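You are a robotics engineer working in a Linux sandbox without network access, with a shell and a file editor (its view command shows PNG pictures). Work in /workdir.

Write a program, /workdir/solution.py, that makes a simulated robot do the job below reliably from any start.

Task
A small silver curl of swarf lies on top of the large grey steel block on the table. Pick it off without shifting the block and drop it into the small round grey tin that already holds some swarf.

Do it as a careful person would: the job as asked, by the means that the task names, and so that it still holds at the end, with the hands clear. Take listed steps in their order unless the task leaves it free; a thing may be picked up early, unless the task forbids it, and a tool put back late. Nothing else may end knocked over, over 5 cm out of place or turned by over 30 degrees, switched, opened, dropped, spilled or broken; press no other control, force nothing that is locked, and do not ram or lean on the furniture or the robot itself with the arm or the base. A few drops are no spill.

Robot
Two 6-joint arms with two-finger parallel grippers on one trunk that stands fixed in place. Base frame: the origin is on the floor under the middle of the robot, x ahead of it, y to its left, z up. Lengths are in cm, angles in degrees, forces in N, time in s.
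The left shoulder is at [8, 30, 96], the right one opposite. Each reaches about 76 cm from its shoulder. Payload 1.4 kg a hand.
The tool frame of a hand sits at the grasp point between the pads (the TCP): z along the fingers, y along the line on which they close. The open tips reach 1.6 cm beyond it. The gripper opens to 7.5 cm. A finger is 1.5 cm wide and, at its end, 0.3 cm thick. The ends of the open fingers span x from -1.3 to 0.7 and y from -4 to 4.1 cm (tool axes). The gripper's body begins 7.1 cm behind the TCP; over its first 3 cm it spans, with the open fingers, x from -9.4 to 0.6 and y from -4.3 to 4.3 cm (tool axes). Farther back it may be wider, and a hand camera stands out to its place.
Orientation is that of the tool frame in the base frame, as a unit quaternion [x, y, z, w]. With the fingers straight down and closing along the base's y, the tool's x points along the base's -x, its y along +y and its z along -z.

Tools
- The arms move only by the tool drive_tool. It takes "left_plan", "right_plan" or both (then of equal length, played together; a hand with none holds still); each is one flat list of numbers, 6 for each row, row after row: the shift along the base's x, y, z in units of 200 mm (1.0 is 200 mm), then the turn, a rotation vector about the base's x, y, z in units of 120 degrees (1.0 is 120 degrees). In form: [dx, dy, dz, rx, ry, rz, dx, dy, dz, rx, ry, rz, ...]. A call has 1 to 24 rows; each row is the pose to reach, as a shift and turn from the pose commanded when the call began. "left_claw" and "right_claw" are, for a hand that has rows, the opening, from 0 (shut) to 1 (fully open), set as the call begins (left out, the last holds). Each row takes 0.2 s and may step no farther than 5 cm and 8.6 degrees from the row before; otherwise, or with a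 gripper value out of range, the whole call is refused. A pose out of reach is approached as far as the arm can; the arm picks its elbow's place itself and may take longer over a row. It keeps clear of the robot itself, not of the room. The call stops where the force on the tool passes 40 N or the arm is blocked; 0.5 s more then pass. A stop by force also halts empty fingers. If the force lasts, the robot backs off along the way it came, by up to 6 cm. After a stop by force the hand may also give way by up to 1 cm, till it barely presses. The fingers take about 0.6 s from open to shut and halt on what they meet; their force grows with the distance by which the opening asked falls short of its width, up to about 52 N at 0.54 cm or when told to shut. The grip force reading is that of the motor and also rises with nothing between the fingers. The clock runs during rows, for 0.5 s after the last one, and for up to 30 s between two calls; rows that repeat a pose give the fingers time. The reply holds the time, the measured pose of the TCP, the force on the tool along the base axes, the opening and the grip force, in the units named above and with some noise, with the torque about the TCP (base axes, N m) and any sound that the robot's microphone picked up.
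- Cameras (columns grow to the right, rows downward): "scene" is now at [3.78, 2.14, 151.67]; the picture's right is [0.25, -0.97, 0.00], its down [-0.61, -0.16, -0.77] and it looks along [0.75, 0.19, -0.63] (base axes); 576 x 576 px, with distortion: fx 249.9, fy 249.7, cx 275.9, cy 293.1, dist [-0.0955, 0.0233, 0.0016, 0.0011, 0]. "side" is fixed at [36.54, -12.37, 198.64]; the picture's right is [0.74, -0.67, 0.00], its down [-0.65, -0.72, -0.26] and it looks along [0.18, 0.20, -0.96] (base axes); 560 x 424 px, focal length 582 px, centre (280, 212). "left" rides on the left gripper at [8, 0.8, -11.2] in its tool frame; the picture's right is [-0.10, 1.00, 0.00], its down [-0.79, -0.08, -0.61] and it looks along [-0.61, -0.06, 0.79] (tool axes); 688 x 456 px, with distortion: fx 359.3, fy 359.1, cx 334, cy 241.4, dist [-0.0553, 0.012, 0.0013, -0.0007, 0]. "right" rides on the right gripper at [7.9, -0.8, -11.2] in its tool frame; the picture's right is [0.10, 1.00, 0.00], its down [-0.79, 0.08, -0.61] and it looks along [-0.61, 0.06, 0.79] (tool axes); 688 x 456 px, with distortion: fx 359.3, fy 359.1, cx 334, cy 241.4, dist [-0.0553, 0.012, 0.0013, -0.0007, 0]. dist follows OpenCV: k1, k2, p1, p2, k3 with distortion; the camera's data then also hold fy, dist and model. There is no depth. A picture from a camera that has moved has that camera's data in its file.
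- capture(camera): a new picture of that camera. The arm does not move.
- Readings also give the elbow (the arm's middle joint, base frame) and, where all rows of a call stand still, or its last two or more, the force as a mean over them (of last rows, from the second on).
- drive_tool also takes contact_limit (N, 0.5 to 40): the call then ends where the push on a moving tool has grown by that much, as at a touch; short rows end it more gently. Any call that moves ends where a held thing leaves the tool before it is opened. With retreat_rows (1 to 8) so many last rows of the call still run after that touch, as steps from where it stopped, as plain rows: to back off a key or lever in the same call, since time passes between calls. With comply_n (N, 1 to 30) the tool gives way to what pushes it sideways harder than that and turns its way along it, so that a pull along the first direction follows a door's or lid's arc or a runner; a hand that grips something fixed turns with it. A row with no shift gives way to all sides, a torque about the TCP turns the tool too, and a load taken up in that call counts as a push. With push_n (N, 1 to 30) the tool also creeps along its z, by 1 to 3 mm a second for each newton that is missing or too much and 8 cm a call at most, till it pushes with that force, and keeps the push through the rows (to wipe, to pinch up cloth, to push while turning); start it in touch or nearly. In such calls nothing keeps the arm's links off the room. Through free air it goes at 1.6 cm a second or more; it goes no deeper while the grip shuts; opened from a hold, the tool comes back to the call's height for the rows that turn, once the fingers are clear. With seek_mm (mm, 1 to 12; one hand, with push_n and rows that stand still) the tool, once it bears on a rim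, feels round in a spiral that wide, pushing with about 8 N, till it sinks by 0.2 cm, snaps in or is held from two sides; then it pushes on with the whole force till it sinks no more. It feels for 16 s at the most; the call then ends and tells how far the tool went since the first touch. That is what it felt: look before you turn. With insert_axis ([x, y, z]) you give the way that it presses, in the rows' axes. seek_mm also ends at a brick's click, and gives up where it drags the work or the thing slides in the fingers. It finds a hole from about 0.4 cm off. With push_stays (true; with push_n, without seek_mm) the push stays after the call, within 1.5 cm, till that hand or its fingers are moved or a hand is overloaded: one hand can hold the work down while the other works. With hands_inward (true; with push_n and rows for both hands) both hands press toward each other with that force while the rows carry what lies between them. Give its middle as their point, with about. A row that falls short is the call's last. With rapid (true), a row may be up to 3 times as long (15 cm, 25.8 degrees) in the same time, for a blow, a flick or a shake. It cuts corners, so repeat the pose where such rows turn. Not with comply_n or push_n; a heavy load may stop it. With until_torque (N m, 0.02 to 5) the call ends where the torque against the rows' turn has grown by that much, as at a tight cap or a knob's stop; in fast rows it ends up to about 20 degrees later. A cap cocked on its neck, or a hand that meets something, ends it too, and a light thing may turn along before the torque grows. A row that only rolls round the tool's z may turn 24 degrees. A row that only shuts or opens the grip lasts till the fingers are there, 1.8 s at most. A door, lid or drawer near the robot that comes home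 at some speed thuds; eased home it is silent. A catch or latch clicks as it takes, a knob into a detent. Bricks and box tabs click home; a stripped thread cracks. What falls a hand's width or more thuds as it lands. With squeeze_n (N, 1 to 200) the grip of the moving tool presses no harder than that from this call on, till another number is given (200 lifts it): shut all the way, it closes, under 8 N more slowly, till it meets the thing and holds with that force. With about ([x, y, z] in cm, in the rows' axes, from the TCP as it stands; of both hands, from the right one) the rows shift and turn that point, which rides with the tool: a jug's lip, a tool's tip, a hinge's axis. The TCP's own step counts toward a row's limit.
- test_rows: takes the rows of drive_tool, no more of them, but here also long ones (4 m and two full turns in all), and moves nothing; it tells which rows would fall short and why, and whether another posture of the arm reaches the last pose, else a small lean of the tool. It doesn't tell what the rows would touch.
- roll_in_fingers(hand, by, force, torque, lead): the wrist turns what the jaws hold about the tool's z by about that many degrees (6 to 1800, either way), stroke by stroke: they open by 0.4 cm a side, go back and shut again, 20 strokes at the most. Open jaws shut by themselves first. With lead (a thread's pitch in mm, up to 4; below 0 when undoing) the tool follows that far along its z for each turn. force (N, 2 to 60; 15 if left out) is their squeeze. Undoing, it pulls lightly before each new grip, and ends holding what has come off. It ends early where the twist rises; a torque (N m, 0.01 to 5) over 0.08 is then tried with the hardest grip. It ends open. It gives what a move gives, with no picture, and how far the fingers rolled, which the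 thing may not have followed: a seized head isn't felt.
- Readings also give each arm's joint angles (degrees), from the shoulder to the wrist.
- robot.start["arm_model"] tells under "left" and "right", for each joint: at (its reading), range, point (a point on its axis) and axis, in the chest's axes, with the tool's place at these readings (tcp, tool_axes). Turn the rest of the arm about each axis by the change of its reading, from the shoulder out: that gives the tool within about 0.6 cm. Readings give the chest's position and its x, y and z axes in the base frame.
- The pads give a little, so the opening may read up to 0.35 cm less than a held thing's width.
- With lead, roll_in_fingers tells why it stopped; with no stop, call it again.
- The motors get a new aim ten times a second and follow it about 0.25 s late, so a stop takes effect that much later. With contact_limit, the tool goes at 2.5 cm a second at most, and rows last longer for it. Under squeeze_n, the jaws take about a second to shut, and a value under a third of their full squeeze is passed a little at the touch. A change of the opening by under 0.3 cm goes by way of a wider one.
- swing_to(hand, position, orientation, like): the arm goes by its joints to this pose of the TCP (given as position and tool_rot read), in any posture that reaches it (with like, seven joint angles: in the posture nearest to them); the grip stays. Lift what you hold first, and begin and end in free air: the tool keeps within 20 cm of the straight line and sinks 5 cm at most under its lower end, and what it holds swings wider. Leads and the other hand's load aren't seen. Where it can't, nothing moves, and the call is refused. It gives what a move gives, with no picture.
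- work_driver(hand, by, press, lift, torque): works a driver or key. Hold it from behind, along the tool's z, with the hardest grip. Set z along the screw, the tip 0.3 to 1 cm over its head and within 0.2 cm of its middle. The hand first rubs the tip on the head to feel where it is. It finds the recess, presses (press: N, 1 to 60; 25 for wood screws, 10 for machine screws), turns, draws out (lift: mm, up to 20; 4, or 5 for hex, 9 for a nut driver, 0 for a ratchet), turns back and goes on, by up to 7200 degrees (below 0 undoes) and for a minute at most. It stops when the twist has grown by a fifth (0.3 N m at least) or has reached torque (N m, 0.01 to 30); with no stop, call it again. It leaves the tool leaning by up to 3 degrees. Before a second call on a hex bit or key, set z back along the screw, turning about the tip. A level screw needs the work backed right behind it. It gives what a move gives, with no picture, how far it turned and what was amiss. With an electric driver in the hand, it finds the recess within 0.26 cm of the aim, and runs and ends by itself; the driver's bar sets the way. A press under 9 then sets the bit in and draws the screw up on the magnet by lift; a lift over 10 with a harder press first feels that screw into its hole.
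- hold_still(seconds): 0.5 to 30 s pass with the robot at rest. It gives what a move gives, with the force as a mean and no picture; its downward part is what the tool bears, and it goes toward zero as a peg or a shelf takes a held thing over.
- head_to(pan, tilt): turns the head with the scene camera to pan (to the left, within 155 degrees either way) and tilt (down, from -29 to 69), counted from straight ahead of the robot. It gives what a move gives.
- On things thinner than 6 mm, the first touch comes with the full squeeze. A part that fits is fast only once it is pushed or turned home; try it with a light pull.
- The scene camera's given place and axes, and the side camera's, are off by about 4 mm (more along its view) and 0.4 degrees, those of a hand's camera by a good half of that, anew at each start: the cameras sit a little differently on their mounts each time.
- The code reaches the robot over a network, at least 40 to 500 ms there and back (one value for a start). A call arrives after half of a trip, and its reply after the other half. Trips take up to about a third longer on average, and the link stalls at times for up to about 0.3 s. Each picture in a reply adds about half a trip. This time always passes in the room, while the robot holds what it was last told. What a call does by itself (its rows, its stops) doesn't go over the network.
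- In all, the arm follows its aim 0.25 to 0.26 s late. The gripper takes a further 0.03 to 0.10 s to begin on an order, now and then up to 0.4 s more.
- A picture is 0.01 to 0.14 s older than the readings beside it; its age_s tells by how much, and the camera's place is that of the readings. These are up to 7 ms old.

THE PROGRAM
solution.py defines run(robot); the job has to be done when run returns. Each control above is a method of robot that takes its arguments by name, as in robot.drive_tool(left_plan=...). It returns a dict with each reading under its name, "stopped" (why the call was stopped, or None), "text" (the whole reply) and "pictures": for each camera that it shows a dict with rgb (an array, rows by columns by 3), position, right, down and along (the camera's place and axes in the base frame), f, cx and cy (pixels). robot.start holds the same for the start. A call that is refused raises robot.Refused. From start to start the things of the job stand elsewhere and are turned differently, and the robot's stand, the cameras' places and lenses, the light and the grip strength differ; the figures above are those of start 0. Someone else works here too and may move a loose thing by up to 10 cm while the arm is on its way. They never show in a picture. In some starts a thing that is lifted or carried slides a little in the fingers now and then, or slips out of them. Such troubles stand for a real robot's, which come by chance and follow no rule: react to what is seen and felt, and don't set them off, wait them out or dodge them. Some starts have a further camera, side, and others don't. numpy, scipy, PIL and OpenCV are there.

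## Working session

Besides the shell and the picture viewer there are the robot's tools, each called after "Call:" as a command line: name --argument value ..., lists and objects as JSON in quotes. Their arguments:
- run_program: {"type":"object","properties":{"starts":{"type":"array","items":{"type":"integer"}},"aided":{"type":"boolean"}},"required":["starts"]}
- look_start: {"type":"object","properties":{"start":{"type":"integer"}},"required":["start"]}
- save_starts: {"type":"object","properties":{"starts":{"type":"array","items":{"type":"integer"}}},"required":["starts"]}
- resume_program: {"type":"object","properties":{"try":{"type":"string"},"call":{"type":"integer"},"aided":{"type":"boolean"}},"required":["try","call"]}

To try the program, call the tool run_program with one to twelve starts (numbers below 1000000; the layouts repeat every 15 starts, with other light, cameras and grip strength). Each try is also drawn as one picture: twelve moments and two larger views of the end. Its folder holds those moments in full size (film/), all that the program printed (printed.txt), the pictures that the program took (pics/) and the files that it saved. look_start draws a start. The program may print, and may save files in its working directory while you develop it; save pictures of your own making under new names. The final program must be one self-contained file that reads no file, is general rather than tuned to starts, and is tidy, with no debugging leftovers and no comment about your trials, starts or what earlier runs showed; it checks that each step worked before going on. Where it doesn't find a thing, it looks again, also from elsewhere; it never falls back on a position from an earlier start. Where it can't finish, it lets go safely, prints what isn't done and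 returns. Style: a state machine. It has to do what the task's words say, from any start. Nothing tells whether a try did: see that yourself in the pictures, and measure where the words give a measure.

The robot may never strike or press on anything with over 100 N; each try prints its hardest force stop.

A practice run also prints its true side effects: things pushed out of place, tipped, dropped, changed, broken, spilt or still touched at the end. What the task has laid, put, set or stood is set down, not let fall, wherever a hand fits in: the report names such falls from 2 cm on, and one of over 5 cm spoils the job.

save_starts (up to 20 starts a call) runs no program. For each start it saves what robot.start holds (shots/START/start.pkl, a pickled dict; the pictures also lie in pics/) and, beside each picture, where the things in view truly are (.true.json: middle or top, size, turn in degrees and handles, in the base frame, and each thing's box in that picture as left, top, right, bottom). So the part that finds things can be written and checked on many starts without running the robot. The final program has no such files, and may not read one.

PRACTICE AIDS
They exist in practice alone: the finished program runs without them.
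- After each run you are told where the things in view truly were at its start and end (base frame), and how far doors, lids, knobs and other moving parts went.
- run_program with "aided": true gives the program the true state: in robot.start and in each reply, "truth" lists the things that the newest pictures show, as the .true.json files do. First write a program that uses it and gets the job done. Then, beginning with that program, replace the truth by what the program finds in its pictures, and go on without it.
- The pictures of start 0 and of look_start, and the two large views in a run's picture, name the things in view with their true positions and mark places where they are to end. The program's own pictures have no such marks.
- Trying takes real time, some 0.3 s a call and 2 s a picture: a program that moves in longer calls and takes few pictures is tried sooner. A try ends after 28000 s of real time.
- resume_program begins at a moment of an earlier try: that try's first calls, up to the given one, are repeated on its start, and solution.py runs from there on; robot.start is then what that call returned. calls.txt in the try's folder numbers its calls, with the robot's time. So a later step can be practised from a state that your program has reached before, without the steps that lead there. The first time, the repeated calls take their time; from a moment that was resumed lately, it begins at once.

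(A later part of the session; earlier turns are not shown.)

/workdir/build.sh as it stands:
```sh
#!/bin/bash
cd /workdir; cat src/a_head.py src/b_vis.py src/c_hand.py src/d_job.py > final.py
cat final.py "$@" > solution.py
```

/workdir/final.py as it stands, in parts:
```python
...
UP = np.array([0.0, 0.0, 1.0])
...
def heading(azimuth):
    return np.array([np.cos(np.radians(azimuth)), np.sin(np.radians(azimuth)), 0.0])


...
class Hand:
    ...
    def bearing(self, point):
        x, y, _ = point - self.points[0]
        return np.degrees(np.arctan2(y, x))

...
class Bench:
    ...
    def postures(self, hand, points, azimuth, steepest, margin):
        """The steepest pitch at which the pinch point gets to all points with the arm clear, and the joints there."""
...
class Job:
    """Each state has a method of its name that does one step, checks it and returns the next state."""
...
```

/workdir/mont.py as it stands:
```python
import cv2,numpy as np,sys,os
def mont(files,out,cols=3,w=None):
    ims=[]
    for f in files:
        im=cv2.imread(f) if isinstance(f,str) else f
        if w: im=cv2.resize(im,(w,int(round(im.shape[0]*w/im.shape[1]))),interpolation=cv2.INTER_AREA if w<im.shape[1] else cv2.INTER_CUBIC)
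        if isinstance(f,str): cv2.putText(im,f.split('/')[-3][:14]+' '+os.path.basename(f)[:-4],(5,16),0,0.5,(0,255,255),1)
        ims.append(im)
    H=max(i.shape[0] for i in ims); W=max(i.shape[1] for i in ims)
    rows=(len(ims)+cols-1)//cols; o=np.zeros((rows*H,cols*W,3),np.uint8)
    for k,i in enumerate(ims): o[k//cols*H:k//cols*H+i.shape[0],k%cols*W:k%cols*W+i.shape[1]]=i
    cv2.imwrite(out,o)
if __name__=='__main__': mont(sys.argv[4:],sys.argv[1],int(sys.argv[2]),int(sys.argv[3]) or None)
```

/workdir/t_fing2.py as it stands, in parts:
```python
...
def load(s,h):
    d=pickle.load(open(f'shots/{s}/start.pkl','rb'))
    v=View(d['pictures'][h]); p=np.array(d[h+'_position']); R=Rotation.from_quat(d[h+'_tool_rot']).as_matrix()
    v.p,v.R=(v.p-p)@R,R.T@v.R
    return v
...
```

```bash
cd /workdir && cat src/d_job.py; cat trace.py src/trace.py 2>/dev/null; cat t_log.py
```

```text
# The job


class State(Enum):
    PREPARE = auto()
    LOCATE = auto()
    SEARCH_BLOCK = auto()
    SEARCH_BENCH = auto()
    APPROACH = auto()
    GRASP = auto()
    CARRY = auto()
    RELEASE = auto()
    CHECK = auto()
    DONE = auto()
    FAILED = auto()


class Job:
    """Each state has a method of its name that does one step, checks it and returns the next state."""

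    def __init__(self, robot):
        self.robot = robot
        self.hands = [Hand(robot, side) for side in ("left", "right")]
        self.hand = self.hands[0]
        self.bench = Bench()
        self.curl = self.curl_yaw = self.lost_at = None
        self.azimuth = self.pitch = None
        self.holding = False
        self.problem = "the job was not begun"

    def run(self):
        state, visits = State.PREPARE, Counter()
        while state not in (State.DONE, State.FAILED):
            visits[state] += 1
            if visits[state] > MAX_VISITS:
                break
            try:
                state = getattr(self, state.name.lower())()
            except Slipped as trouble:
                state = self.report(trouble, State.SEARCH_BLOCK if self.above_block(self.lost_at, 6) else State.SEARCH_BENCH)
            except (Trouble, self.robot.Refused) as trouble:
                state = self.report(trouble, State.LOCATE)
        self.finish()
        print("Done: the curl is in the tin." if state is State.DONE else f"Not done: the curl is not in the tin, as {self.problem}.")

    def report(self, problem, state):
        self.problem = str(problem)
        print(f"Setback: {problem}.")
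        return state

    # States

    def prepare(self):
        """Calibrates the hand cameras and parks both hands above bench height, out of the head camera's way."""
        for hand in self.hands:
            calibrated = hand.calibrate(View(self.robot.start["pictures"][hand.side]))
            R, p = hand.pose()
            raised = hand.solve(R, p + max(0.0, BENCH_Z + 6 - p[2]) * UP, q=hand.q)
            if hand.follow([hand.q + 15 * RAISE_ARM if raised is None else raised, hand.home]):
                return self.report(f"the {hand.side} arm was stopped on its way up", State.FAILED)
            if not calibrated:
                hand.calibrate(hand.look())
        return State.LOCATE

    def locate(self):
        """Finds the block and the tin with the head camera, turning the head if need be."""
        self.park()
        block = tin = None
        for pose in (None, *HEAD_POSES):
            if pose:
                self.robot.head_to(pan=pose[0], tilt=pose[1])
            view = self.head_view()
            block = block or find_block(view)
            tin = find_tin(view) if tin is None else tin
            if block and tin is not None:
                (self.bench.block_axes, self.bench.block_top), self.bench.tin_rim = block, tin
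                return State.CARRY if self.holding else State.SEARCH_BLOCK
        return self.report(f"the {'tin' if block else 'block'} was not found", State.FAILED)

    def search_block(self):
        """Looks for the curl on the block's top, from a second side if the first does not show it."""
        top = self.bench.block_top
        self.use(min(self.hands, key=lambda hand: hand.distance(top)))
        for distance, steepest, side in ((24, 30, 1), (22, 45, -1), (20, 15, 1)):
            view = self.survey(top, distance, steepest, side * self.hand.outward)
            if view is None:
                continue
            if not self.sight_block(view, search_outline, 1.0, 3.0):
                raise Trouble("the block is no longer where it was")
            places = self.bench.block_places()
            if self.spot_curl(view, places[self.bench.shown(view, places)], 16, 0.5):
                return State.APPROACH
        return self.report("the curl was not found on the block", State.SEARCH_BENCH)

    def search_bench(self):
        """Looks over all of the bench that the hands reach, beginning where the curl was lost."""
        origin = self.bench.block_top if self.lost_at is None else self.lost_at
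        unseen = self.bench_places()
        for _ in range(10):
            if len(unseen) == 0:
                break
            target = unseen[np.argmin(length((unseen - origin)[:, :2]))]
            shown = self.scan_bench(target, unseen)
            if self.curl is not None:
                return State.APPROACH
            unseen = unseen[~shown & (length(unseen - target) > 6)]
        return self.report("the curl was found neither on the block nor on the bench", State.FAILED)

    def approach(self):
        """Brings the open fingers to a little short of the curl."""
        on_block = self.above_block(self.curl)
        hands = [self.hand] if on_block else sorted(self.hands, key=lambda hand: hand.distance(self.curl))
        for hand in hands:
            if self.plan_grasp(hand, 56 if on_block else 74):
                break
        else:
            return self.report("the curl lies where no hand can grasp it", State.FAILED)
        self.use(hand)
        hand.pinch = pinch_point(self.pitch)
        hand.grip(PICK_OPENING)
        self.travel(self.posture(self.standoff()))
        if on_block and not self.sight_block(hand.look(), search_outline, 0.6, 1.2):
            raise Trouble("the block is no longer where it was")
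        return State.GRASP

    def grasp(self):
        """Lowers the fingers round the curl, pinches it and lifts it."""
        on_block = self.above_block(self.curl)
        aligned = self.lower_to_block() if on_block else self.lower_to_bench()
        if aligned:
            self.hand.grip(0)
            self.holding = self.hand.width > EMPTY_WIDTH
        self.bring(self.hand.pinch_place() + 3 * UP - heading(self.azimuth), 1.5)
        if self.holding:
            return State.CARRY
        self.lost_at = self.curl
        return self.report("the fingers did not get hold of the curl", State.SEARCH_BLOCK if on_block else State.SEARCH_BENCH)

    def carry(self):
        """Takes the curl to above the tin and makes sure with the hand camera that the tin is there."""
        tin = find_tin(self.head_view())
        if tin is not None:
            self.bench.tin_rim = tin
        self.azimuth = self.hand.bearing(self.bench.tin_rim)
        points = [self.bench.tin_rim + height * UP for height in (5, 0.5)]
        self.pitch, postures = self.bench.postures(self.hand, points, self.azimuth, 60, 8)
        if postures is None:
            return self.report("the tin is out of reach", State.FAILED)
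        self.travel(postures[0], 2.5)
        self.sight_tin(1.5, 0.7, 2.5)
        return State.RELEASE

    def release(self):
        """Lowers the curl into the tin's mouth as far as the fingers fit, lets go and draws the fingers out."""
        hand = self.hand
        beyond = 0.6 * heading(self.azimuth)
        self.bring(self.bench.tin_rim + beyond + 2.5 * UP, 1.5)
        self.sight_tin(0.5, 0.55, 1.0)
        opening = hand.width + 1.0
        point = self.bench.tin_rim + beyond
        self.bring(point + self.release_height(point, opening) * UP, 1.0)
        offset = hand.pinch_place() - self.bench.tin_rim
        if length(offset[:2]) > 2.0 or offset[2] > 1.5:
            raise Trouble("the fingers did not get into the tin's mouth")
        hand.grip(opening)
        self.holding = False
        self.bring(hand.pinch_place() + 5 * UP, 1.5)
        return State.CHECK

    def check(self):
        """Makes sure that the curl has neither stayed in the fingers nor landed beside the tin."""
        self.hand.grip(0)
        self.holding = self.hand.width > EMPTY_WIDTH
        if self.holding:
            return self.report("the curl stayed in the fingers", State.CARRY)
        self.hand.grip(PICK_OPENING)
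        self.scan_bench(self.bench.tin_rim - TIN_HEIGHT * UP, self.bench_places(), self.hand)
        if self.curl is not None:
            return self.report("the curl landed beside the tin", State.APPROACH)
        return State.DONE

    def finish(self):
        """Puts a curl that is still held back where it was taken from, and parks the hand."""
        for step in (self.put_back, self.park):
            try:
                step()
            except (Trouble, self.robot.Refused) as trouble:
                print(f"Setback while clearing up: {trouble}.")

    # Seeing

    def head_view(self):
        return View(self.robot.capture(camera="scene")["pictures"]["scene"])

    def survey(self, target, distance, steepest, side):
        """A hand picture of a target from above, or None if the arm cannot get there."""
        q = self.bench.survey_posture(self.hand, target, distance, steepest, side)
        if q is None:
            return None
        self.travel(q)
        return self.hand.look()

    def sight_block(self, view, fit, shift_sd, turn_sd, **options):
        """Corrects the hand's error by the block's edges; False if the picture does not show them there."""
        pose = self.bench.block_axes, self.bench.block_top
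        R, p, share = fit(view, block_outline, R=pose[0], p=pose[1], pivot=self.hand.pose()[1],
                          shift_sd=shift_sd, turn_sd=turn_sd, **options)
        if share > 0.65:
            self.hand.correct(R, p, *pose)
            self.hand.place(view)
        return share > 0.65

    def sight_tin(self, shift_sd, least_share, tolerance):
        """Takes the tin's place from the hand camera, and corrects the hand's height by its rim."""
        rim = self.bench.tin_rim
        _, seen, share = search_outline(self.hand.look(), tin_outline, np.eye(3), rim, self.hand.pose()[1], shift_sd, 1.5)
        if share < least_share or abs(seen[2] - rim[2]) > tolerance or length(seen - rim) > 2 * tolerance:
            raise Trouble("the tin is no longer where it was")
        self.hand.shift_error[2] += rim[2] - seen[2]
        self.bench.tin_rim = np.r_[seen[:2], rim[2]]

    def spot_curl(self, view, places, count, least):
        self.curl, self.curl_yaw = find_curl(view, places, count, least) or (None, None)
        return self.curl is not None

    def bench_places(self):
        places = grid(0.5, (30, 85), (-60, 60), BENCH_Z + CURL_HEIGHT)
        reach = np.minimum(*[hand.distance(places) for hand in self.hands])
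        return places[(reach < 72) & (self.bench.room(places) > 0.5)]

    def scan_bench(self, target, places, hand=None):
        """Looks for the curl at the places round a target, and again from closer by. Returns which places it saw."""
        self.use(hand or min(self.hands, key=lambda hand: hand.distance(target)))
        self.curl = None
        view = self.survey(target, 34, 55, self.hand.outward)
        if view is None:
            return np.zeros(len(places), bool)
        shown = self.bench.shown(view, places)
        if self.spot_curl(view, places[shown], 12, 0.48):
            view = self.survey(self.curl, 25, 45, self.hand.outward)
            if view is not None:
                near = places[length(places - self.curl) < 4]
                self.spot_curl(view, near[self.bench.shown(view, near)], 3, 0.48)
        return shown

    def above_block(self, point, margin=0.0):
        offset = (point - self.bench.block_top) @ self.bench.block_axes
        return offset[2] > -1 and np.all(np.abs(offset[:2]) < BLOCK[:2] / 2 + 0.5 + margin)

    # Moving

    def move(self, stations, step):
        stopped = self.hand.follow(stations, step)
        if self.holding and (stopped or self.hand.width <= EMPTY_WIDTH):
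            self.hand.grip(0)
            if self.hand.width <= EMPTY_WIDTH:
                self.holding, self.lost_at = False, self.hand.pinch_place()
                raise Slipped("the curl slipped out of the fingers")
        if stopped:
            raise Trouble(f"the arm was stopped ({stopped})")

    def travel(self, goal, step=3.5):
        self.move(self.bench.route(self.hand, goal), step)

    def posture(self, point):
        """Joints for the pinch point at the planned attitude, or a flatter one where that is out of reach."""
        _, postures = self.bench.postures(self.hand, [point], self.azimuth, self.pitch, 1)
        if postures is None:
            raise Trouble("the arm does not get where it should")
        return postures[0]

    def bring(self, point, step):
        self.move([self.posture(point)], step)

    def park(self):
        if np.abs(self.hand.q - self.hand.home).max() > 5:
            self.travel(self.hand.home)

    def use(self, hand):
        if hand is not self.hand:
            self.park()
            self.hand = hand

    def standoff(self):
        return self.curl + 4.5 * UP - (5 if self.above_block(self.curl) else 1) * heading(self.azimuth)

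    def plan_grasp(self, hand, steepest):
        """Chooses an attitude that takes the curl by its ends or, failing that, across; False if there is none."""
        bearing = hand.bearing(self.curl)
        for across in (0, 90):
            self.azimuth = bearing + (self.curl_yaw + across - bearing + 90) % 180 - 90
            points = [self.curl - 0.5 * UP, self.curl + 3 * UP, self.standoff()]
            self.pitch, postures = self.bench.postures(hand, points, self.azimuth, steepest, 9)
            if postures is not None:
                return True
        return False

    def aligned(self):
        ahead, aside, above = (self.hand.pinch_place() - self.curl) @ turn(np.radians(self.azimuth) * UP)
        return abs(ahead) < 0.25 and abs(aside) < 0.6 and above < 0.12

    def lower_to_block(self):
        """Comes down round the curl, correcting the hand by the block's edges after each step."""
        for height, step in ((2.6, 3.0), (1.2, 1.0), *[(-0.3, 0.6)] * 4):
            self.bring(self.curl + height * UP, step)
            self.sight_block(self.hand.look(), fit_outline, 0.2, 0.4, count=60, windows=(8, 5, 3, 2, 2))
            if self.aligned():
                break
        return length(self.hand.pinch_place() - self.curl) < 0.8

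    def lower_to_bench(self):
        """Comes down round the curl by sight, feels for the bench, and comes down anew if it stands off the curl."""
        if not self.follow_curl():
            return False
        self.bring(self.curl + 2.8 * UP, 1.5)
        for _ in range(4):
            if not self.follow_curl():
                return False
            self.bring(self.curl + 1.2 * UP, 1.0)
            self.feel_support()
            if not self.follow_curl():
                return False
            if self.aligned():
                break
            self.bring(self.hand.pinch_place() + 2.5 * UP, 1.0)
        return length(self.hand.pinch_place() - self.curl) < 0.8

    def follow_curl(self):
        """Finds the curl on the bench anew from close by; False if it is gone."""
        view = self.hand.look()
        places = self.curl + grid(0.3, (-4, 4), (-4, 4), 0)
        found = find_curl(view, places[sample(view.free, view.project(places)) > 0.99], 3, 0.35)
        if found:
            self.curl = found[0]
        return bool(found)

    def feel_support(self):
        """Sets the fingertips down on what the curl lay on, and corrects the hand's height by that."""
        if not self.hand.touch_down(4.0):
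            raise Trouble("the fingers found nothing to rest on")
        self.hand.shift_error[2] += self.curl[2] - 0.1 - self.hand.pinch_place()[2]

    def release_height(self, point, opening):
        """The lowest height over a point of the tin's mouth at which the opened fingers and the arm stay clear."""
        R = attitude(self.azimuth, self.pitch)
        fingers = (finger_edges(opening)[0] - self.hand.pinch) @ R.T + point - self.bench.tin_rim
        over_wall = fingers[length(fingers[:, :2]) > TIN_RADIUS - 0.9]
        for height in np.arange(max(-2.0, 0.5 - over_wall[:, 2].min()), 0.5, 0.25):
            if self.bench.postures(self.hand, [point + height * UP], self.azimuth, self.pitch, 1)[0] == self.pitch:
                return height
        return 0.5

    def put_back(self):
        if not self.holding:
            return
        if not self.plan_grasp(self.hand, 56 if self.above_block(self.curl) else 74):
            raise Trouble("the curl cannot be put back")
        self.travel(self.posture(self.curl + 3 * UP), 2.5)
        self.bring(self.curl + 1.5 * UP, 1.0)
        self.feel_support()
        self.hand.grip(self.hand.width + 1.5)
        self.holding = False
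        self.bring(self.curl + 3 * UP, 1.0)


def run(robot):
    Job(robot).run()

import pickle, contextlib, time, sys
class Logged:
    def __init__(s,r): s.r=r; s.start=r.start; s.log=[('start',{},r.start)]; s.Refused=r.Refused; s.n=0
    def __getattr__(s,n):
        def f(**kw):
            rep=getattr(s.r,n)(**kw); s.log.append((n,kw,rep))
            for l in rep['text'].split('\n'):
                if ':' not in l or not l.startswith(('left_','right_','clock','chest','head pan')):
                    if not l.startswith(('left joints','right joints','taken')): print('   !!',len(s.log)-1,l[:200])
            return rep
        return f
_L=[None]
def _wrap(owner,name,after):
    f=getattr(owner,name) if owner else globals()[name]
    def g(*a,**k):
        t=time.process_time(); r=f(*a,**k); after(a,k,r,time.process_time()-t); return r
    setattr(owner,name,g) if owner else globals().__setitem__(name,g)
def _n(): return len(_L[0].log)-1
for _s in State:
    if hasattr(Job,_s.name.lower()):
        _wrap(Job,_s.name.lower(),lambda a,k,r,t,_s=_s:print('==',_n(),_s.name,'->',r.name,a[0].hand.side,'curl',a[0].curl,a[0].curl_yaw,'az',a[0].azimuth and round(a[0].azimuth),'pitch',a[0].pitch,'tin',a[0].bench.tin_rim,'w',a[0].hand.width,'cpu %.1f'%t))
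_wrap(None,'search_outline',lambda a,k,r,t:print('   search',_n(),a[1].__name__,'%.2f'%r[2],r[1]-(a[3] if len(a)>3 else k['p']),np.degrees(turn_of(r[0]))))
_wrap(Job,'sight_block',lambda a,k,r,t:print('   blockfix',_n(),r,a[0].hand.shift_error,np.degrees(turn_of(a[0].hand.turn_error))))
_M=[]
_wrap(None,'match_curl',lambda a,k,r,t:_M.append(r))
def _fc(a,k,r,t):
    M=sorted(_M,key=lambda m:-m[0]); _M.clear()
    if M: print('   curl',_n(),'%.2f'%M[0][0],M[0][1],M[0][2],'next',['%.2f'%m[0] for m in M if length(m[1]-M[0][1])>2.5][:1])
    else: print('   curl: no places')
_wrap(None,'find_curl',_fc)
_wrap(None,'find_tin',lambda a,k,r,t:print('   find_tin',_n(),r))
_wrap(None,'find_block',lambda a,k,r,t:print('   find_block',_n(),r and r[1]))
_wrap(Job,'bring',lambda a,k,r,t:print('   bring',_n(),a[1],'miss',a[0].hand.pinch_place()-a[1],'w',a[0].hand.width))
_wrap(Job,'aligned',lambda a,k,r,t:print('   aligned',r,a[0].hand.pinch_place()-a[0].curl))
_wrap(Hand,'calibrate',lambda a,k,r,t:print('   calib',a[0].side,r,a[0].mount[1]-a[0].given_mount[1]))
_wrap(Hand,'touch_down',lambda a,k,r,t:print('   touch',_n(),r,a[0].pinch_place()))
_wrap(Bench,'route',lambda a,k,r,t:print('   route',_n(),len(r),'up %.0f down %.0f'%(a[1].joints()[1]-r[0][1],r[-1][1]-r[-2][1]),r[-1].round()))
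_run=run
def run(robot):
    np.set_printoptions(precision=2,suppress=True,linewidth=200)
    L=_L[0]=Logged(robot)
    try:
        with open('out.txt','w') as f, contextlib.redirect_stdout(f): _run(L)
    finally:
        print(''.join(l for l in open('out.txt') if l.startswith(('Setback','Done','Not')))[:600])
        for n,k,r in L.log:
            if n!='start':
                for p in r.get('pictures',{}).values(): p['rgb']=None
        pickle.dump(L.log,open('log.pkl','wb'))
import pickle,sys,numpy as np
from scipy.spatial.transform import Rotation
np.set_printoptions(precision=2,suppress=True,linewidth=220)
log=pickle.load(open(sys.argv[1]+'/log.pkl','rb')); side=sys.argv[4] if len(sys.argv)>4 else 'left'
for i in range(int(sys.argv[2]),min(len(log),int(sys.argv[3])+1)):
    n,k,r=log[i]
    if n=='drive_tool':
        P=np.array(k.get(side+'_plan',[0]*6)).reshape(-1,6)
        print(i,'t',r['clock'],'rows z',P[:,2]*20,'x',P[-1,0]*20,'->',r[side+'_position'],'q',r[side+'_joint angles'],'F',r[side+'_contact_force'],r['stopped'] or '')
    elif n=='capture':
        p=list(r['pictures'].values())[0]; print(i,'   cap',np.array(p['position']),np.array(p['along']),'age',p.get('age_s'))
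```

```bash
cd /workdir && ./build.sh trace.py; ls runs | tail -24; d=$(ls -d runs/009_*33* 2>/dev/null | head -1); echo $d; cat $d/out.txt | cut -c1-220; python3 t_log.py $d 5 22
```

```text
007_start9
008_start17
008_start19
008_start20
008_start25
008_start27
008_start29
009_start30
009_start34
009_start37
010_start31
010_start32
010_start33
010_start35
010_start36
010_start38
010_start39
010_start40
010_start41
010_start42
010_start43
010_start44
011_start33
012_start33
cat: /out.txt: No such file or directory
Traceback (most recent call last):
  File "/workdir/t_log.py", line 4, in <module>
    log=pickle.load(open(sys.argv[1]+'/log.pkl','rb')); side=sys.argv[4] if len(sys.argv)>4 else 'left'
                    ~~~~^^^^^^^^^^^^^^^^^^^^^^^^^^^^^
FileNotFoundError: [Errno 2] No such file or directory: '5/log.pkl'
```

```bash
cd /workdir && d=runs/010_start33; cat $d/out.txt | cut -c1-200; python3 t_log.py $d 5 22 | cut -c1-330; echo; python3 t_log.py runs/012_start33 0 22 | cut -c1-400
```

```text
   calib left True [ 0.35 -0.04 -0.23]
   calib right True [-0.01  0.01 -0.06]
== 2 PREPARE -> LOCATE left curl None None az None pitch None tin None w 7.51 cpu 0.8
   find_block 3 [ 69.38  14.78 106.6 ]
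   find_tin 3 [ 53.33 -11.23  95.  ]
== 3 LOCATE -> SEARCH_BLOCK left curl None None az None pitch None tin [ 53.33 -11.23  95.  ] w 7.51 cpu 1.7
   route 3 3 up 0 down 0 [ 5. 44. 29. 39. 61. 78.]
   search 5 block_outline 0.71 [ 0.66 -0.79  3.31] [-0.   -6.64  1.18]
   blockfix 5 True [ 0.43  0.88 -2.8 ] [ 0.01  6.64 -1.28]
   curl 5 0.59 [ 68.01   8.89 107.15] -3.0 next ['0.39']
== 5 SEARCH_BLOCK -> APPROACH left curl [ 68.01   8.89 107.15] -3.0 az None pitch None tin [ 53.33 -11.23  95.  ] w 7.51 cpu 4.7
   route 6 3 up 0 down 5 [ 27.  30.  55.  24. 114.   8.]
   search 8 block_outline 0.85 [ 0.65 -0.51 -1.91] [-1.87  0.8   1.97]
   blockfix 8 True [-0.52  1.44 -1.17] [ 2.    5.86 -3.23]
== 8 APPROACH -> GRASP left curl [ 68.01   8.89 107.15] -3.0 az -3 pitch 24 tin [ 53.33 -11.23  95.  ] w 4.68 cpu 0.9
   bring 9 [ 68.01   8.89 109.75] miss [0.01 0.16 1.85] w 4.68
   blockfix 10 False [-0.52  1.44 -1.17] [ 2.    5.86 -3.23]
   aligned False [-0.12  0.22  3.76]
   bring 11 [ 68.01   8.89 108.35] miss [ 0.21 -0.02  1.16] w 4.68
   blockfix 12 False [-0.52  1.44 -1.17] [ 2.    5.86 -3.23]
   aligned False [ 0.1  -0.01  2.12]
   bring 13 [ 68.01   8.89 106.85] miss [ 0.37 -0.13  1.22] w 4.68
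   blockfix 14 False [-0.52  1.44 -1.17] [ 2.    5.86 -3.23]
   aligned False [ 0.3  -0.14  1.04]
   bring 15 [ 68.01   8.89 106.85] miss [ 0.35 -0.03  1.13] w 4.68
   blockfix 16 False [-0.52  1.44 -1.17] [ 2.    5.86 -3.23]
   aligned False [ 0.24 -0.03  0.91]
   bring 17 [ 68.01   8.89 106.85] miss [ 0.3  -0.07  1.  ] w 4.68
   blockfix 18 False [-0.52  1.44 -1.17] [ 2.    5.86 -3.23]
   aligned False [ 0.23 -0.07  0.79]
   bring 19 [ 68.01   8.89 106.85] miss [ 0.34 -0.08  0.97] w 4.68
   blockfix 20 False [-0.52  1.44 -1.17] [ 2.    5.86 -3.23]
   aligned False [ 0.26 -0.08  0.74]
   bring 22 [ 67.33   8.83 110.8 ] miss [-0.34  0.45 -2.8 ] w 0.0
Setback: the fingers did not get hold of the curl.
== 22 GRASP -> SEARCH_BLOCK left curl [ 68.01   8.89 107.15] -3.0 az -3 pitch 24 tin [ 53.33 -11.23  95.  ] w 0.0 cpu 0.4
   route 22 3 up 0 down 0 [ 7. 37. 45. 23. 66. 82.]
   search 24 block_outline 0.98 [-2.7   1.97  0.91] [ 1.25  0.97 -2.36]
   blockfix 24 True [ 2.12 -0.39 -2.05] [ 0.66  4.89 -1.01]
   curl 24 0.83 [ 66.66   8.49 107.15] 3.0 next ['0.37']
== 24 SEARCH_BLOCK -> APPROACH left curl [ 66.66   8.49 107.15] 3.0 az -3 pitch 24 tin [ 53.33 -11.23  95.  ] w 0.0 cpu 5.2
   route 25 3 up 0 down 0 [ 30.  30.  52.  35. 120.  15.]
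   search 27 block_outline 1.00 [ 0.29 -1.02 -0.44] [-1.68  0.87 -0.14]
   blockfix 27 True [ 1.73  0.42 -1.91] [ 2.35  4.04 -0.89]
== 27 APPROACH -> GRASP left curl [ 66.66   8.49 107.15] 3.0 az 3 pitch 28 tin [ 53.33 -11.23  95.  ] w 4.61 cpu 1.0
   bring 28 [ 66.66   8.49 109.75] miss [0.07 0.26 2.16] w 4.61
   blockfix 29 False [ 1.73  0.42 -1.91] [ 2.35  4.04 -0.89]
   aligned False [0.15 0.2  4.88]
   bring 30 [ 66.66   8.49 108.35] miss [-0.22  0.24  0.68] w 4.61
   blockfix 31 True [ 1.76  0.54 -1.88] [ 2.03  4.02 -0.87]
   aligned False [-0.29  0.35  1.54]
   bring 32 [ 66.66   8.49 106.85] miss [ 0.19 -0.03  0.36] w 4.61
   blockfix 33 True [ 1.76  0.51 -1.96] [ 2.27  4.02 -0.85]
   aligned True [ 0.13 -0.02  0.05]
   bring 35 [ 65.58   8.6  110.08] miss [ 0.18  0.02 -1.62] w 2.32
== 35 GRASP -> CARRY left curl [ 66.66   8.49 107.15] 3.0 az 3 pitch 28 tin [ 53.33 -11.23  95.  ] w 2.32 cpu 0.3
   find_tin 36 [ 53.33 -11.24  95.  ]
   route 36 3 up 5 down 0 [43. 53. 26. 52. 93.  1.]
   search 38 tin_outline 0.90 [ 0.57 -1.02 -0.08] [-0.66  1.16  0.63]
== 38 CARRY -> RELEASE left curl [ 66.66   8.49 107.15] 3.0 az -41 pitch 46 tin [ 53.9  -12.26  95.  ] w 2.32 cpu 1.3
   bring 39 [ 54.35 -12.65  97.5 ] miss [ 0.25 -0.07 -1.33] w 2.32
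   search 40 tin_outline 0.86 [0.04 0.01 0.1 ] [-1.27  0.48 -2.61]
   bring 41 [ 54.39 -12.64  93.2 ] miss [ 0.25 -0.09 -1.31] w 2.32
   bring 43 [ 54.61 -12.65  96.66] miss [-0.38  0.29 -1.84] w 3.31
== 43 RELEASE -> CHECK left curl [ 66.66   8.49 107.15] 3.0 az -41 pitch 46 tin [ 53.94 -12.25  95.  ] w 3.31 cpu 0.4
   route 45 3 up 0 down 0 [42. 38. 41. 48. 75. 76.]
   curl 47 0.39 [65.45  6.19 90.55] 0.0 next ['0.29']
== 47 CHECK -> DONE left curl None None az -41 pitch 46 tin [ 53.94 -12.25  95.  ] w 4.61 cpu 2.0
   route 47 3 up 0 down 0 [-30. -16. 102.  59.  90.   0.]
Done: the curl is in the tin.
5    cap [ 51.61  13.35 122.01] [ 0.98  0.05 -0.21] age 0.129
6 t 22.4 rows z [0. 0. 0. 0. 0. 0.] x 0.0 -> [65.36, 13.26, 118.3] q [4.6, 44.8, 0.0, 30.0, 38.5, 60.8, 78.6] F [5.3, -1.4, 3.7] 
7 t 26.7 rows z [ 0.48  0.58  0.54  0.49  0.46  0.47  0.53  0.63  0.8   1.02  1.29  1.62  2.01  2.45 -0.01 -2.78 -3.74 -3.74] x -3.6029429684409138 -> [61.36, 8.28, 115.74] q [27.4, 29.6, 0.0, 55.1, 23.9, 113.8, 6.9] F [-1.7, 1.8, -1.3] 
8    cap [ 48.3    9.87 111.43] [ 0.93 -0.11  0.35] age 0.119
9 t 29.5 rows z [ 0.08 -0.65 -2.03 -3.29 -3.74 -3.74] x 6.1626500711361984 -> [67.61, 7.68, 113.45] q [25.0, 49.4, 0.0, 27.9, 30.0, 113.1, 9.5] F [-10.7, 4.5, -5.5] 
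10    cap [ 54.45   8.54 108.37] [ 0.93 -0.05  0.35] age 0.117
11 t 31.7 rows z [1.41 1.43 0.84 0.3  0.13 0.13] x -0.18132134502566544 -> [67.81, 7.49, 111.37] q [25.1, 46.9, 0.0, 37.0, 24.1, 113.3, 9.7] F [8.9, -4.0, 4.7] 
12    cap [ 54.68   8.27 106.7 ] [ 0.93 -0.05  0.35] age 0.127
13 t 34.3 rows z [ 0.04 -0.29 -0.76 -1.24 -1.72 -2.08 -2.2  -2.2 ] x 0.022325340818198924 -> [67.97, 7.39, 109.92] q [25.2, 45.1, 0.0, 44.1, 18.4, 113.3, 10.0] F [5.4, -2.1, 3.5] 
14    cap [ 54.93   8.07 105.41] [ 0.93 -0.04  0.37] age 0.129
15 t 36.5 rows z [-0.05 -0.34 -0.82 -1.2  -1.33 -1.33] x -0.16818175542127278 -> [67.94, 7.48, 109.83] q [25.2, 44.6, 0.0, 45.3, 17.5, 113.7, 10.2] F [-2.3, 2.3, -1.2] 
16    cap [ 54.88   8.07 105.24] [ 0.93 -0.04  0.37] age 0.109
17 t 38.6 rows z [-0.3  -1.   -1.48 -1.63 -1.63] x 0.09697031332153472 -> [67.9, 7.45, 109.7] q [25.1, 44.7, 0.0, 45.1, 18.0, 113.2, 9.9] F [-7.6, 3.9, -0.9] 
18    cap [ 54.85   8.17 105.22] [ 0.93 -0.04  0.36] age 0.099
19 t 40.6 rows z [-0.08 -0.46 -0.88 -1.02 -1.02] x -0.25247595503148546 -> [67.95, 7.43, 109.68] q [25.1, 45.6, 0.0, 43.2, 19.6, 113.2, 9.8] F [-1.3, -0.1, 3.3] 
20    cap [ 54.84   8.18 105.29] [ 0.93 -0.05  0.36] age 0.123
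21 t 45.4 rows z [0. 0. 0. 0. 0. 0.] x 0.0 -> [67.92, 7.4, 109.67] q [25.2, 45.7, 0.0, 42.9, 19.9, 113.4, 10.2] F [-4.6, 3.2, 1.4] 
22 t 47.3 rows z [0.38 1.21 2.24 2.97 3.21 3.21] x -0.7418031703503942 -> [66.65, 7.87, 109.95] q [25.3, 48.7, 0.0, 32.0, 33.3, 113.5, 10.2] F [-12.9, 5.6, -6.3] 
Traceback (most recent call last):
  File "/workdir/t_log.py", line 4, in <module>
    log=pickle.load(open(sys.argv[1]+'/log.pkl','rb')); side=sys.argv[4] if len(sys.argv)>4 else 'left'
                    ~~~~^^^^^^^^^^^^^^^^^^^^^^^^^^^^^
FileNotFoundError: [Errno 2] No such file or directory: 'runs/012_start33/log.pkl'
```

```bash
cd /workdir && for d in runs/011_start33 runs/012_start33; do ls $d $d/pics; cat $d/printed.txt | cut -c1-250; cat $d/calls.txt | cut -c1-260 | tail -16; done
```

```text
runs/011_start33:
calls.txt
film
film.png
pics
printed.txt
solution.py

runs/011_start33/pics:
036_left.json
036_left.png
039_left.json
039_left.png
040_left.json
040_left.png
041_left.json
041_left.png
042_left.json
042_left.png
043_left.json
043_left.png
044_left.json
044_left.png
045_left.json
045_left.png
046_left.json
046_left.png
051_left.json
051_left.png
65.3 [64.24, 8.2, 114.52] [26.4, 48.2, 0.0, 21.8, 43.6, 116.5, 15.0]
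None [ 50.81   8.08 110.73] 0.1
None [ 50.49   8.25 110.15] 0.122
None [ 50.41   8.3  110.09] 0.101
None [ 50.4    8.3  110.09] 0.124
None [ 50.42   8.28 110.31] 0.103
None [ 50.42   8.28 110.31] 0.126
None [ 50.42   8.28 110.31] 0.105
None [ 50.42   8.28 110.31] 0.104
68.8 [63.94, 8.35, 113.13] [26.4, 48.7, 0.0, 22.1, 45.6, 116.5, 15.0] [-7.0, 2.4, -2.5]
70.0 [63.95, 8.35, 113.13] [26.4, 48.8, 0.0, 22.1, 45.6, 116.5, 15.0] [-7.5, 3.7, -3.3]
71.2 [63.95, 8.36, 113.13] [26.4, 48.8, 0.0, 22.1, 45.6, 116.5, 15.0] [-7.5, 3.0, -2.9]
25 59.0 s drive_tool
26 62.9 s drive_tool
27 63.1 s capture
28 65.3 s drive_tool
29 65.5 s capture
30 65.8 s capture
31 66.1 s capture
32 66.4 s capture
33 66.6 s capture
34 66.9 s capture
35 67.2 s capture
36 67.5 s capture
37 68.8 s hold_still
38 70.0 s hold_still
39 71.2 s hold_still
40 71.3 s capture
runs/012_start33:
calls.txt
film
film.png
pics
printed.txt
solution.py

runs/012_start33/pics:
037_left.json
037_left.png
039_left.json
039_left.png
040_left.json
040_left.png
041_left.json
041_left.png
042_left.json
042_left.png
043_left.json
043_left.png
045_left.json
045_left.png
046_left.json
046_left.png
047_left.json
047_left.png
66.7 [63.99, 8.28, 112.52] [26.5, 49.3, 0.0, 22.0, 46.0, 116.5, 14.9]
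None [ 50.45   8.26 109.92] 0.129
None [ 50.45   8.26 110.02] 0.108
None [ 50.49   8.28 110.12] 0.097
None [ 50.45   8.34 109.5 ] 0.11
None [ 50.44   8.34 109.5 ] 0.099
None [ 50.45   8.34 109.5 ] 0.121
None [ 50.45   8.34 109.5 ] 0.11
None [ 50.45   8.35 109.5 ] 0.123
70.2 [64.05, 8.35, 111.93] [26.3, 50.3, 0.0, 20.7, 47.2, 116.3, 15.0] [-8.6, 3.6, -5.7]
22 47.3 s drive_tool
23 51.3 s drive_tool
24 51.5 s capture
25 59.0 s drive_tool
26 62.9 s drive_tool
27 63.1 s capture
28 66.7 s drive_tool
29 66.9 s capture
30 67.2 s capture
31 67.5 s capture
32 67.8 s capture
33 68.0 s capture
34 68.3 s capture
35 68.6 s capture
36 68.9 s capture
37 70.2 s hold_still
```

```bash
cd /workdir && python3 mont.py view/m1.png 3 560 runs/011_start33/pics/036_left.png runs/011_start33/pics/039_left.png runs/011_start33/pics/040_left.png runs/011_start33/pics/041_left.png runs/011_start33/pics/042_left.png runs/011_start33/pics/051_left.png; cat runs/012_start33/solution.py | tail -30
```

```text
import numpy as np
def run(robot):
    r=robot.drive_tool(left_plan=[0.015154036996366272, 0.0004822906173683323, -0.0140523489647483, 0.0007290058217710759, 0.0028508501206017407, 0.0006854011791106017, 0.030308073992732543, 0.0009645812347366646, -0.0281046979294966, 0.0014580116435421518, 0.005701700241203481, 0.0013708023582212033, 0.05169130829463314, -0.0011091290528856097, -0.04202436740343316, 0.0012933546221767902, 0.007870619079666609, 0.0020987642562839254, 0.08241833855483521, -0.0070168406979937885, -0.055745017641152125, -0.00021179666389322597, 0.009016640994921816, 0.0028905672327748273, 0.11314536881503728, -0.012924552343101968, -0.06946566787887107, -0.0017169479499632419, 0.010162662910177023, 0.0036823702092657297, 0.14908400654296713, -0.01872958440108452, -0.08751582356323773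, -0.0039011387118660745, 0.010586203787554234, 0.005156131151062853, 0.1863255461378289, -0.024508946562285666, -0.10664835560926628, -0.006255089342727109, 0.010829124405461948, 0.00680038158418653, 0.22122803763478044, -0.02958806339784291, -0.12552930965331627, -0.008512063559614017, 0.011017822754053205, 0.008388059265263795, 0.24677433674009108, -0.03186619893082457, -0.143403951689452, -0.010381132120604415, 0.01098963202537864, 0.009749445938155406, 0.2723206358454017, -0.03414433446380623, -0.16127859372558773, -0.012250200681594811, 0.010961441296704075, 0.011110832611047016, 0.287334263691018, -0.035204499286128024, -0.172514007426462, -0.0133701258303773, 0.01094696191174383, 0.01194489803211162, 0.295326110696838, -0.03545268363467658, -0.17932326890382863, -0.013990622037687847, 0.01094162342259313, 0.012427415951958218, 0.303317957702658, -0.03570086798322514, -0.18613253038119523, -0.014611118244998394, 0.010936284933442432, 0.012909933871804816, 0.303317957702658, -0.03570086798322514, -0.18613253038119523, -0.014611118244998394, 0.010936284933442432, 0.012909933871804816])
    print(r['clock'],r['left_position'],r['left_joint angles'])
    for i in range(8):
        c=robot.capture(camera='left'); p=c['pictures']['left']; print(c.get('clock'),p['position'],p.get('age_s'))
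    r=robot.hold_still(seconds=0.5); print(r['clock'],r['left_position'],r['left_joint angles'],r['left_contact_force'])
```

View /workdir/view/m1.png

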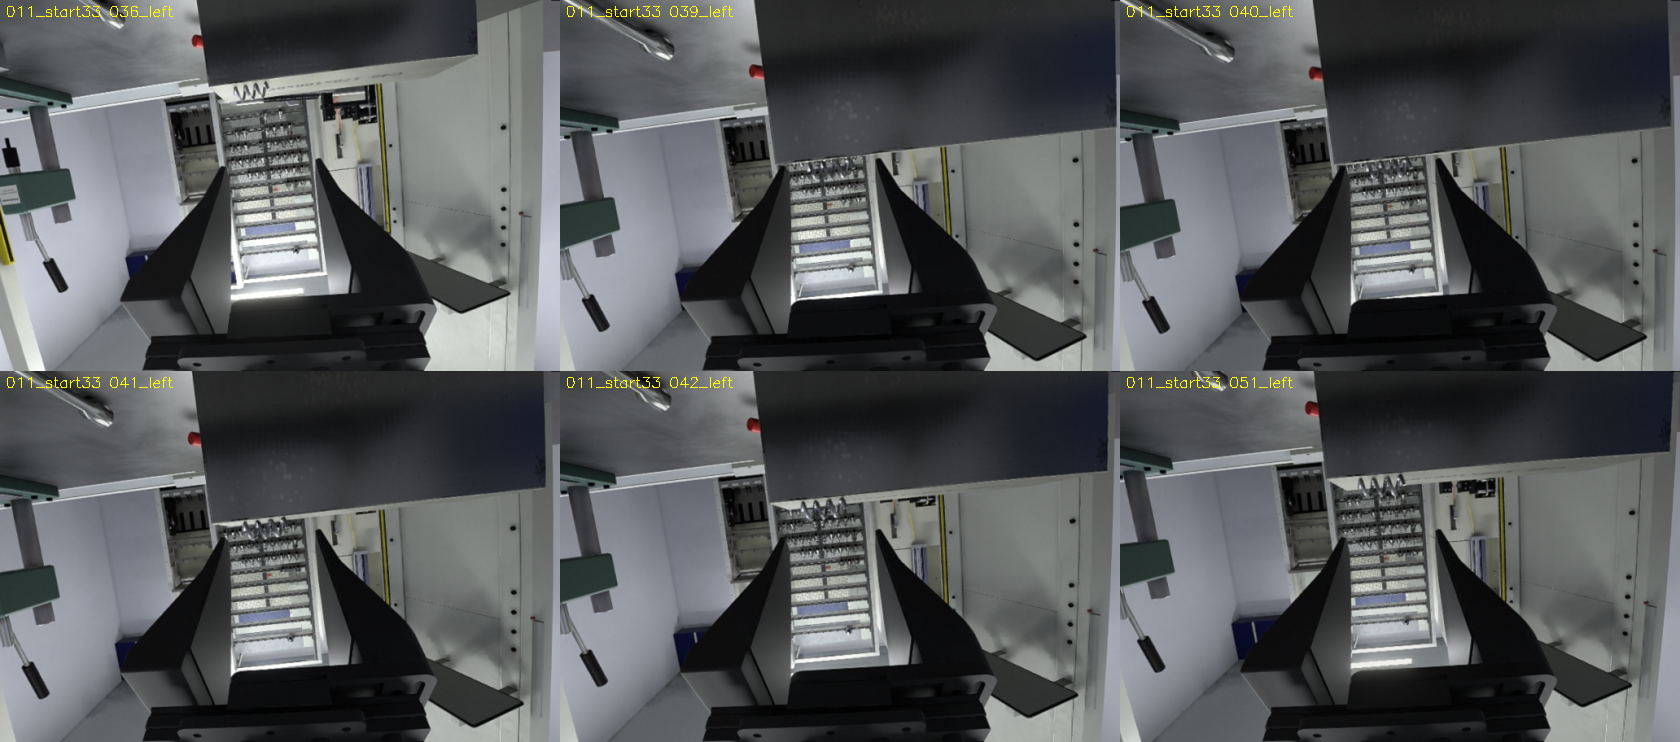

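```bash
cd /workdir && cat t_plan.py; for d in runs/009_* runs/010_*; do echo $d $(grep "search" $d/out.txt | awk '{print $3":"$4}' | sed 's/_outline//'); done; python3 - <<'E'
import pickle
s=pickle.load(open('/workdir/shots/0/start.pkl','rb'))
print(s['arm_model']['left'])
E
```

```text
exec(open('final.py').read())
import pickle,json,time,sys,os
np.set_printoptions(precision=1,suppress=True,linewidth=200)
class Rb: pass
for s in range(15):
    d=pickle.load(open(f'shots/{s}/start.pkl','rb')); r=Rb(); r.start=d
    th=json.load(open(f'shots/{s}/pics/000_scene.true.json'))['things']
    b=np.array([t for t in th if 'block' in t['name']][0]['centre'])+[0,0,8.3]; tin=np.array([t for t in th if 'tin' in t['name']][0]['centre'])+[0,0,2.5]
    J=Job(r); B=J.bench; B.block_axes,B.block_top,B.tin_rim=np.eye(3),b,tin
    J.curl,J.curl_yaw=b+[-1.7,-6,.55],0.
    out=[]
    for H in J.hands:
        c=H.calibrate(View(d['pictures'][H.side]))
        ok=J.plan_grasp(H,56); p1=(J.azimuth,J.pitch)
        J.azimuth=H.bearing(tin); J.pitch,po=B.postures(H,[tin+5*UP,tin+.5*UP],J.azimuth,60,8); J.hand=H
        h=J.release_height(tin+.6*heading(J.azimuth),3.3) if po else 0
        sv=[B.survey_posture(H,b,d_,st,sd*H.outward) is not None for d_,st,sd in ((24, 30, 1), (22, 45, -1), (20, 15, 1))]
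        out.append(f'{H.side} cal {c} grasp {p1[0]:.0f} {p1[1]} drop {J.pitch} h {h:.1f} {sv}')
    print(s,*out,J.hands[0].home if s==0 else '')
runs/009_start30 block:0.97 block:0.91 tin:0.94 tin:0.82
runs/009_start34 block:0.92 block:0.95 tin:0.94 tin:0.96
runs/009_start37 block:0.87 block:0.92 tin:0.83 tin:0.79
runs/010_start31 block:0.90 block:0.98 tin:0.97 tin:0.96
runs/010_start32 block:0.97 block:0.99 tin:0.94 tin:0.79
runs/010_start33 block:0.71 block:0.85 block:0.98 block:1.00 tin:0.90 tin:0.86
runs/010_start35 block:0.75 block:0.96 tin:0.84 tin:0.80
runs/010_start36 block:0.93 block:0.96 tin:0.88 tin:0.85
runs/010_start38 block:0.88 block:0.99 tin:0.93 tin:0.84
runs/010_start39 block:0.92 block:0.95 tin:0.93 tin:0.87
runs/010_start40 block:0.95 block:1.00 tin:0.95 tin:0.93
runs/010_start41 block:0.93 block:0.99 tin:0.94 tin:0.98
runs/010_start42 block:0.92 block:0.99 tin:0.93 tin:0.89
runs/010_start43 block:0.99 block:0.98 tin:0.83 tin:0.88
runs/010_start44 block:0.82 block:0.98 tin:0.98 tin:0.83
{'at': [-0.31, 7.9, 0.0, 118.23, 53.47, 90.35, -0.23], 'range': [[-148.0, 173.0], [-88.0, 118.0], [0.0, 0.0], [2.0, 175.0], [-88.0, 88.0], [2.0, 178.0], [-118.0, 118.0]], 'point': [[6.0, 30.0, -4.09], [8.0, 30.01, 0.0], [8.0, 30.01, 0.0], [11.63, 30.03, 26.15], [34.95, 30.15, 16.55], [38.96, 30.18, 9.17], [35.03, 30.18, 5.62]], 'axis': [[0.0, 0.0, -1.0], [-0.0054, 1.0, 0.0], [0.0, 0.0, 0.0], [-0.0054, 1.0, 0.0], [-0.0054, 1.0, 0.0], [1.0, 0.0054, 0.0069], [-0.0068, -0.0061, 1.0]], 'slides': [False, False, False, False, False, False, False], 'tcp': [30.72, 30.25, -7.51], 'tool_axes': [[-1.0, -0.0014, -0.0068], [-0.0014, 1.0, 0.0061], [0.0068, 0.0061, -1.0]]}
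```

```bash
cd /workdir && cat > t_plan2.py <<'E'
exec(open('final.py').read())
import pickle,json,time,sys,os
np.set_printoptions(precision=0,suppress=True,linewidth=200)
class Rb: pass
rng=np.random.default_rng(0)
for s in range(15):
    d=pickle.load(open(f'shots/{s}/start.pkl','rb')); r=Rb(); r.start=d
    th=json.load(open(f'shots/{s}/pics/000_scene.true.json'))['things']
    b=np.array([t for t in th if 'block' in t['name']][0]['centre'])+[0,0,8.3]; tin=np.array([t for t in th if 'tin' in t['name']][0]['centre'])+[0,0,2.5]
    J=Job(r); B=J.bench; B.block_axes,B.block_top,B.tin_rim=np.eye(3),b,tin
    J.curl,J.curl_yaw=b+[-1.7,-6,.55],0.
    H=J.hands[0]
    out=[]
    for m in (9,16,24,32):
        p,po=B.postures(H,[J.curl-.5*UP,J.curl+4*UP],0,56,m)
        az=H.bearing(tin); p2,po2=B.postures(H,[tin+5*UP,tin+.5*UP],az,60,m)
        out.append(f'm{m}: {p} {p2}')
    ok=[]
    for k in range(24):
        a=k*15; t2=tin+8*heading(a); B.tin_rim=t2
        ok.append(B.postures(H,[t2+5*UP,t2+.5*UP],H.bearing(t2),60,8)[0] is not None)
    print(s,b,tin,*out,'moved ok %.2f'%np.mean(ok),sep=' | ')
E
python3 t_plan2.py
```

```text
0 | [ 66.  15. 107.] | [56. -5. 95.] | m9: 26 44 | m16: 26 44 | m24: 24 42 | m32: 22 40 | moved ok 0.96
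1 | [ 56.  20. 107.] | [50. -8. 95.] | m9: 46 50 | m16: 44 48 | m24: 42 48 | m32: 40 46 | moved ok 1.00
2 | [ 69.  15. 107.] | [ 50. -16.  95.] | m9: 20 42 | m16: 20 40 | m24: 18 38 | m32: 16 36 | moved ok 0.88
3 | [ 68.  15. 107.] | [ 52. -11.  95.] | m9: 22 44 | m16: 22 42 | m24: 20 42 | m32: 18 40 | moved ok 1.00
4 | [ 60.  10. 107.] | [ 53. -21.  95.] | m9: 30 28 | m16: 30 26 | m24: 28 None | m32: 26 None | moved ok 0.54
5 | [ 50.  10. 107.] | [ 42. -12.  95.] | m9: 46 56 | m16: 44 56 | m24: 40 54 | m32: 36 52 | moved ok 0.88
6 | [ 65.  22. 107.] | [46. 10. 95.] | m9: 34 60 | m16: 32 60 | m24: 30 60 | m32: 28 60 | moved ok 1.00
7 | [ 70.  10. 107.] | [54. -3. 95.] | m9: 16 50 | m16: 14 48 | m24: 12 46 | m32: None 44 | moved ok 1.00
8 | [ 51.  15. 107.] | [42. -9. 95.] | m9: 48 60 | m16: 46 58 | m24: 42 56 | m32: 40 54 | moved ok 1.00
9 | [ 55.  10. 107.] | [ 44. -25.  95.] | m9: 38 32 | m16: 36 32 | m24: 34 30 | m32: 32 28 | moved ok 0.62
10 | [ 66.  15. 107.] | [ 54. -14.  95.] | m9: 26 36 | m16: 24 34 | m24: 24 32 | m32: 22 30 | moved ok 0.71
11 | [ 64.  20. 107.] | [ 54. -14.  95.] | m9: 32 36 | m16: 32 36 | m24: 30 34 | m32: 28 32 | moved ok 0.71
12 | [ 53.  20. 107.] | [43. -9. 95.] | m9: 50 58 | m16: 48 58 | m24: 44 56 | m32: 40 54 | moved ok 1.00
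13 | [ 70.  15. 107.] | [46. -6. 95.] | m9: 20 60 | m16: 20 58 | m24: 18 56 | m32: 16 54 | moved ok 1.00
14 | [ 54.  15. 107.] | [ 44. -19.  95.] | m9: 46 44 | m16: 44 44 | m24: 42 42 | m32: 38 40 | moved ok 1.00
```

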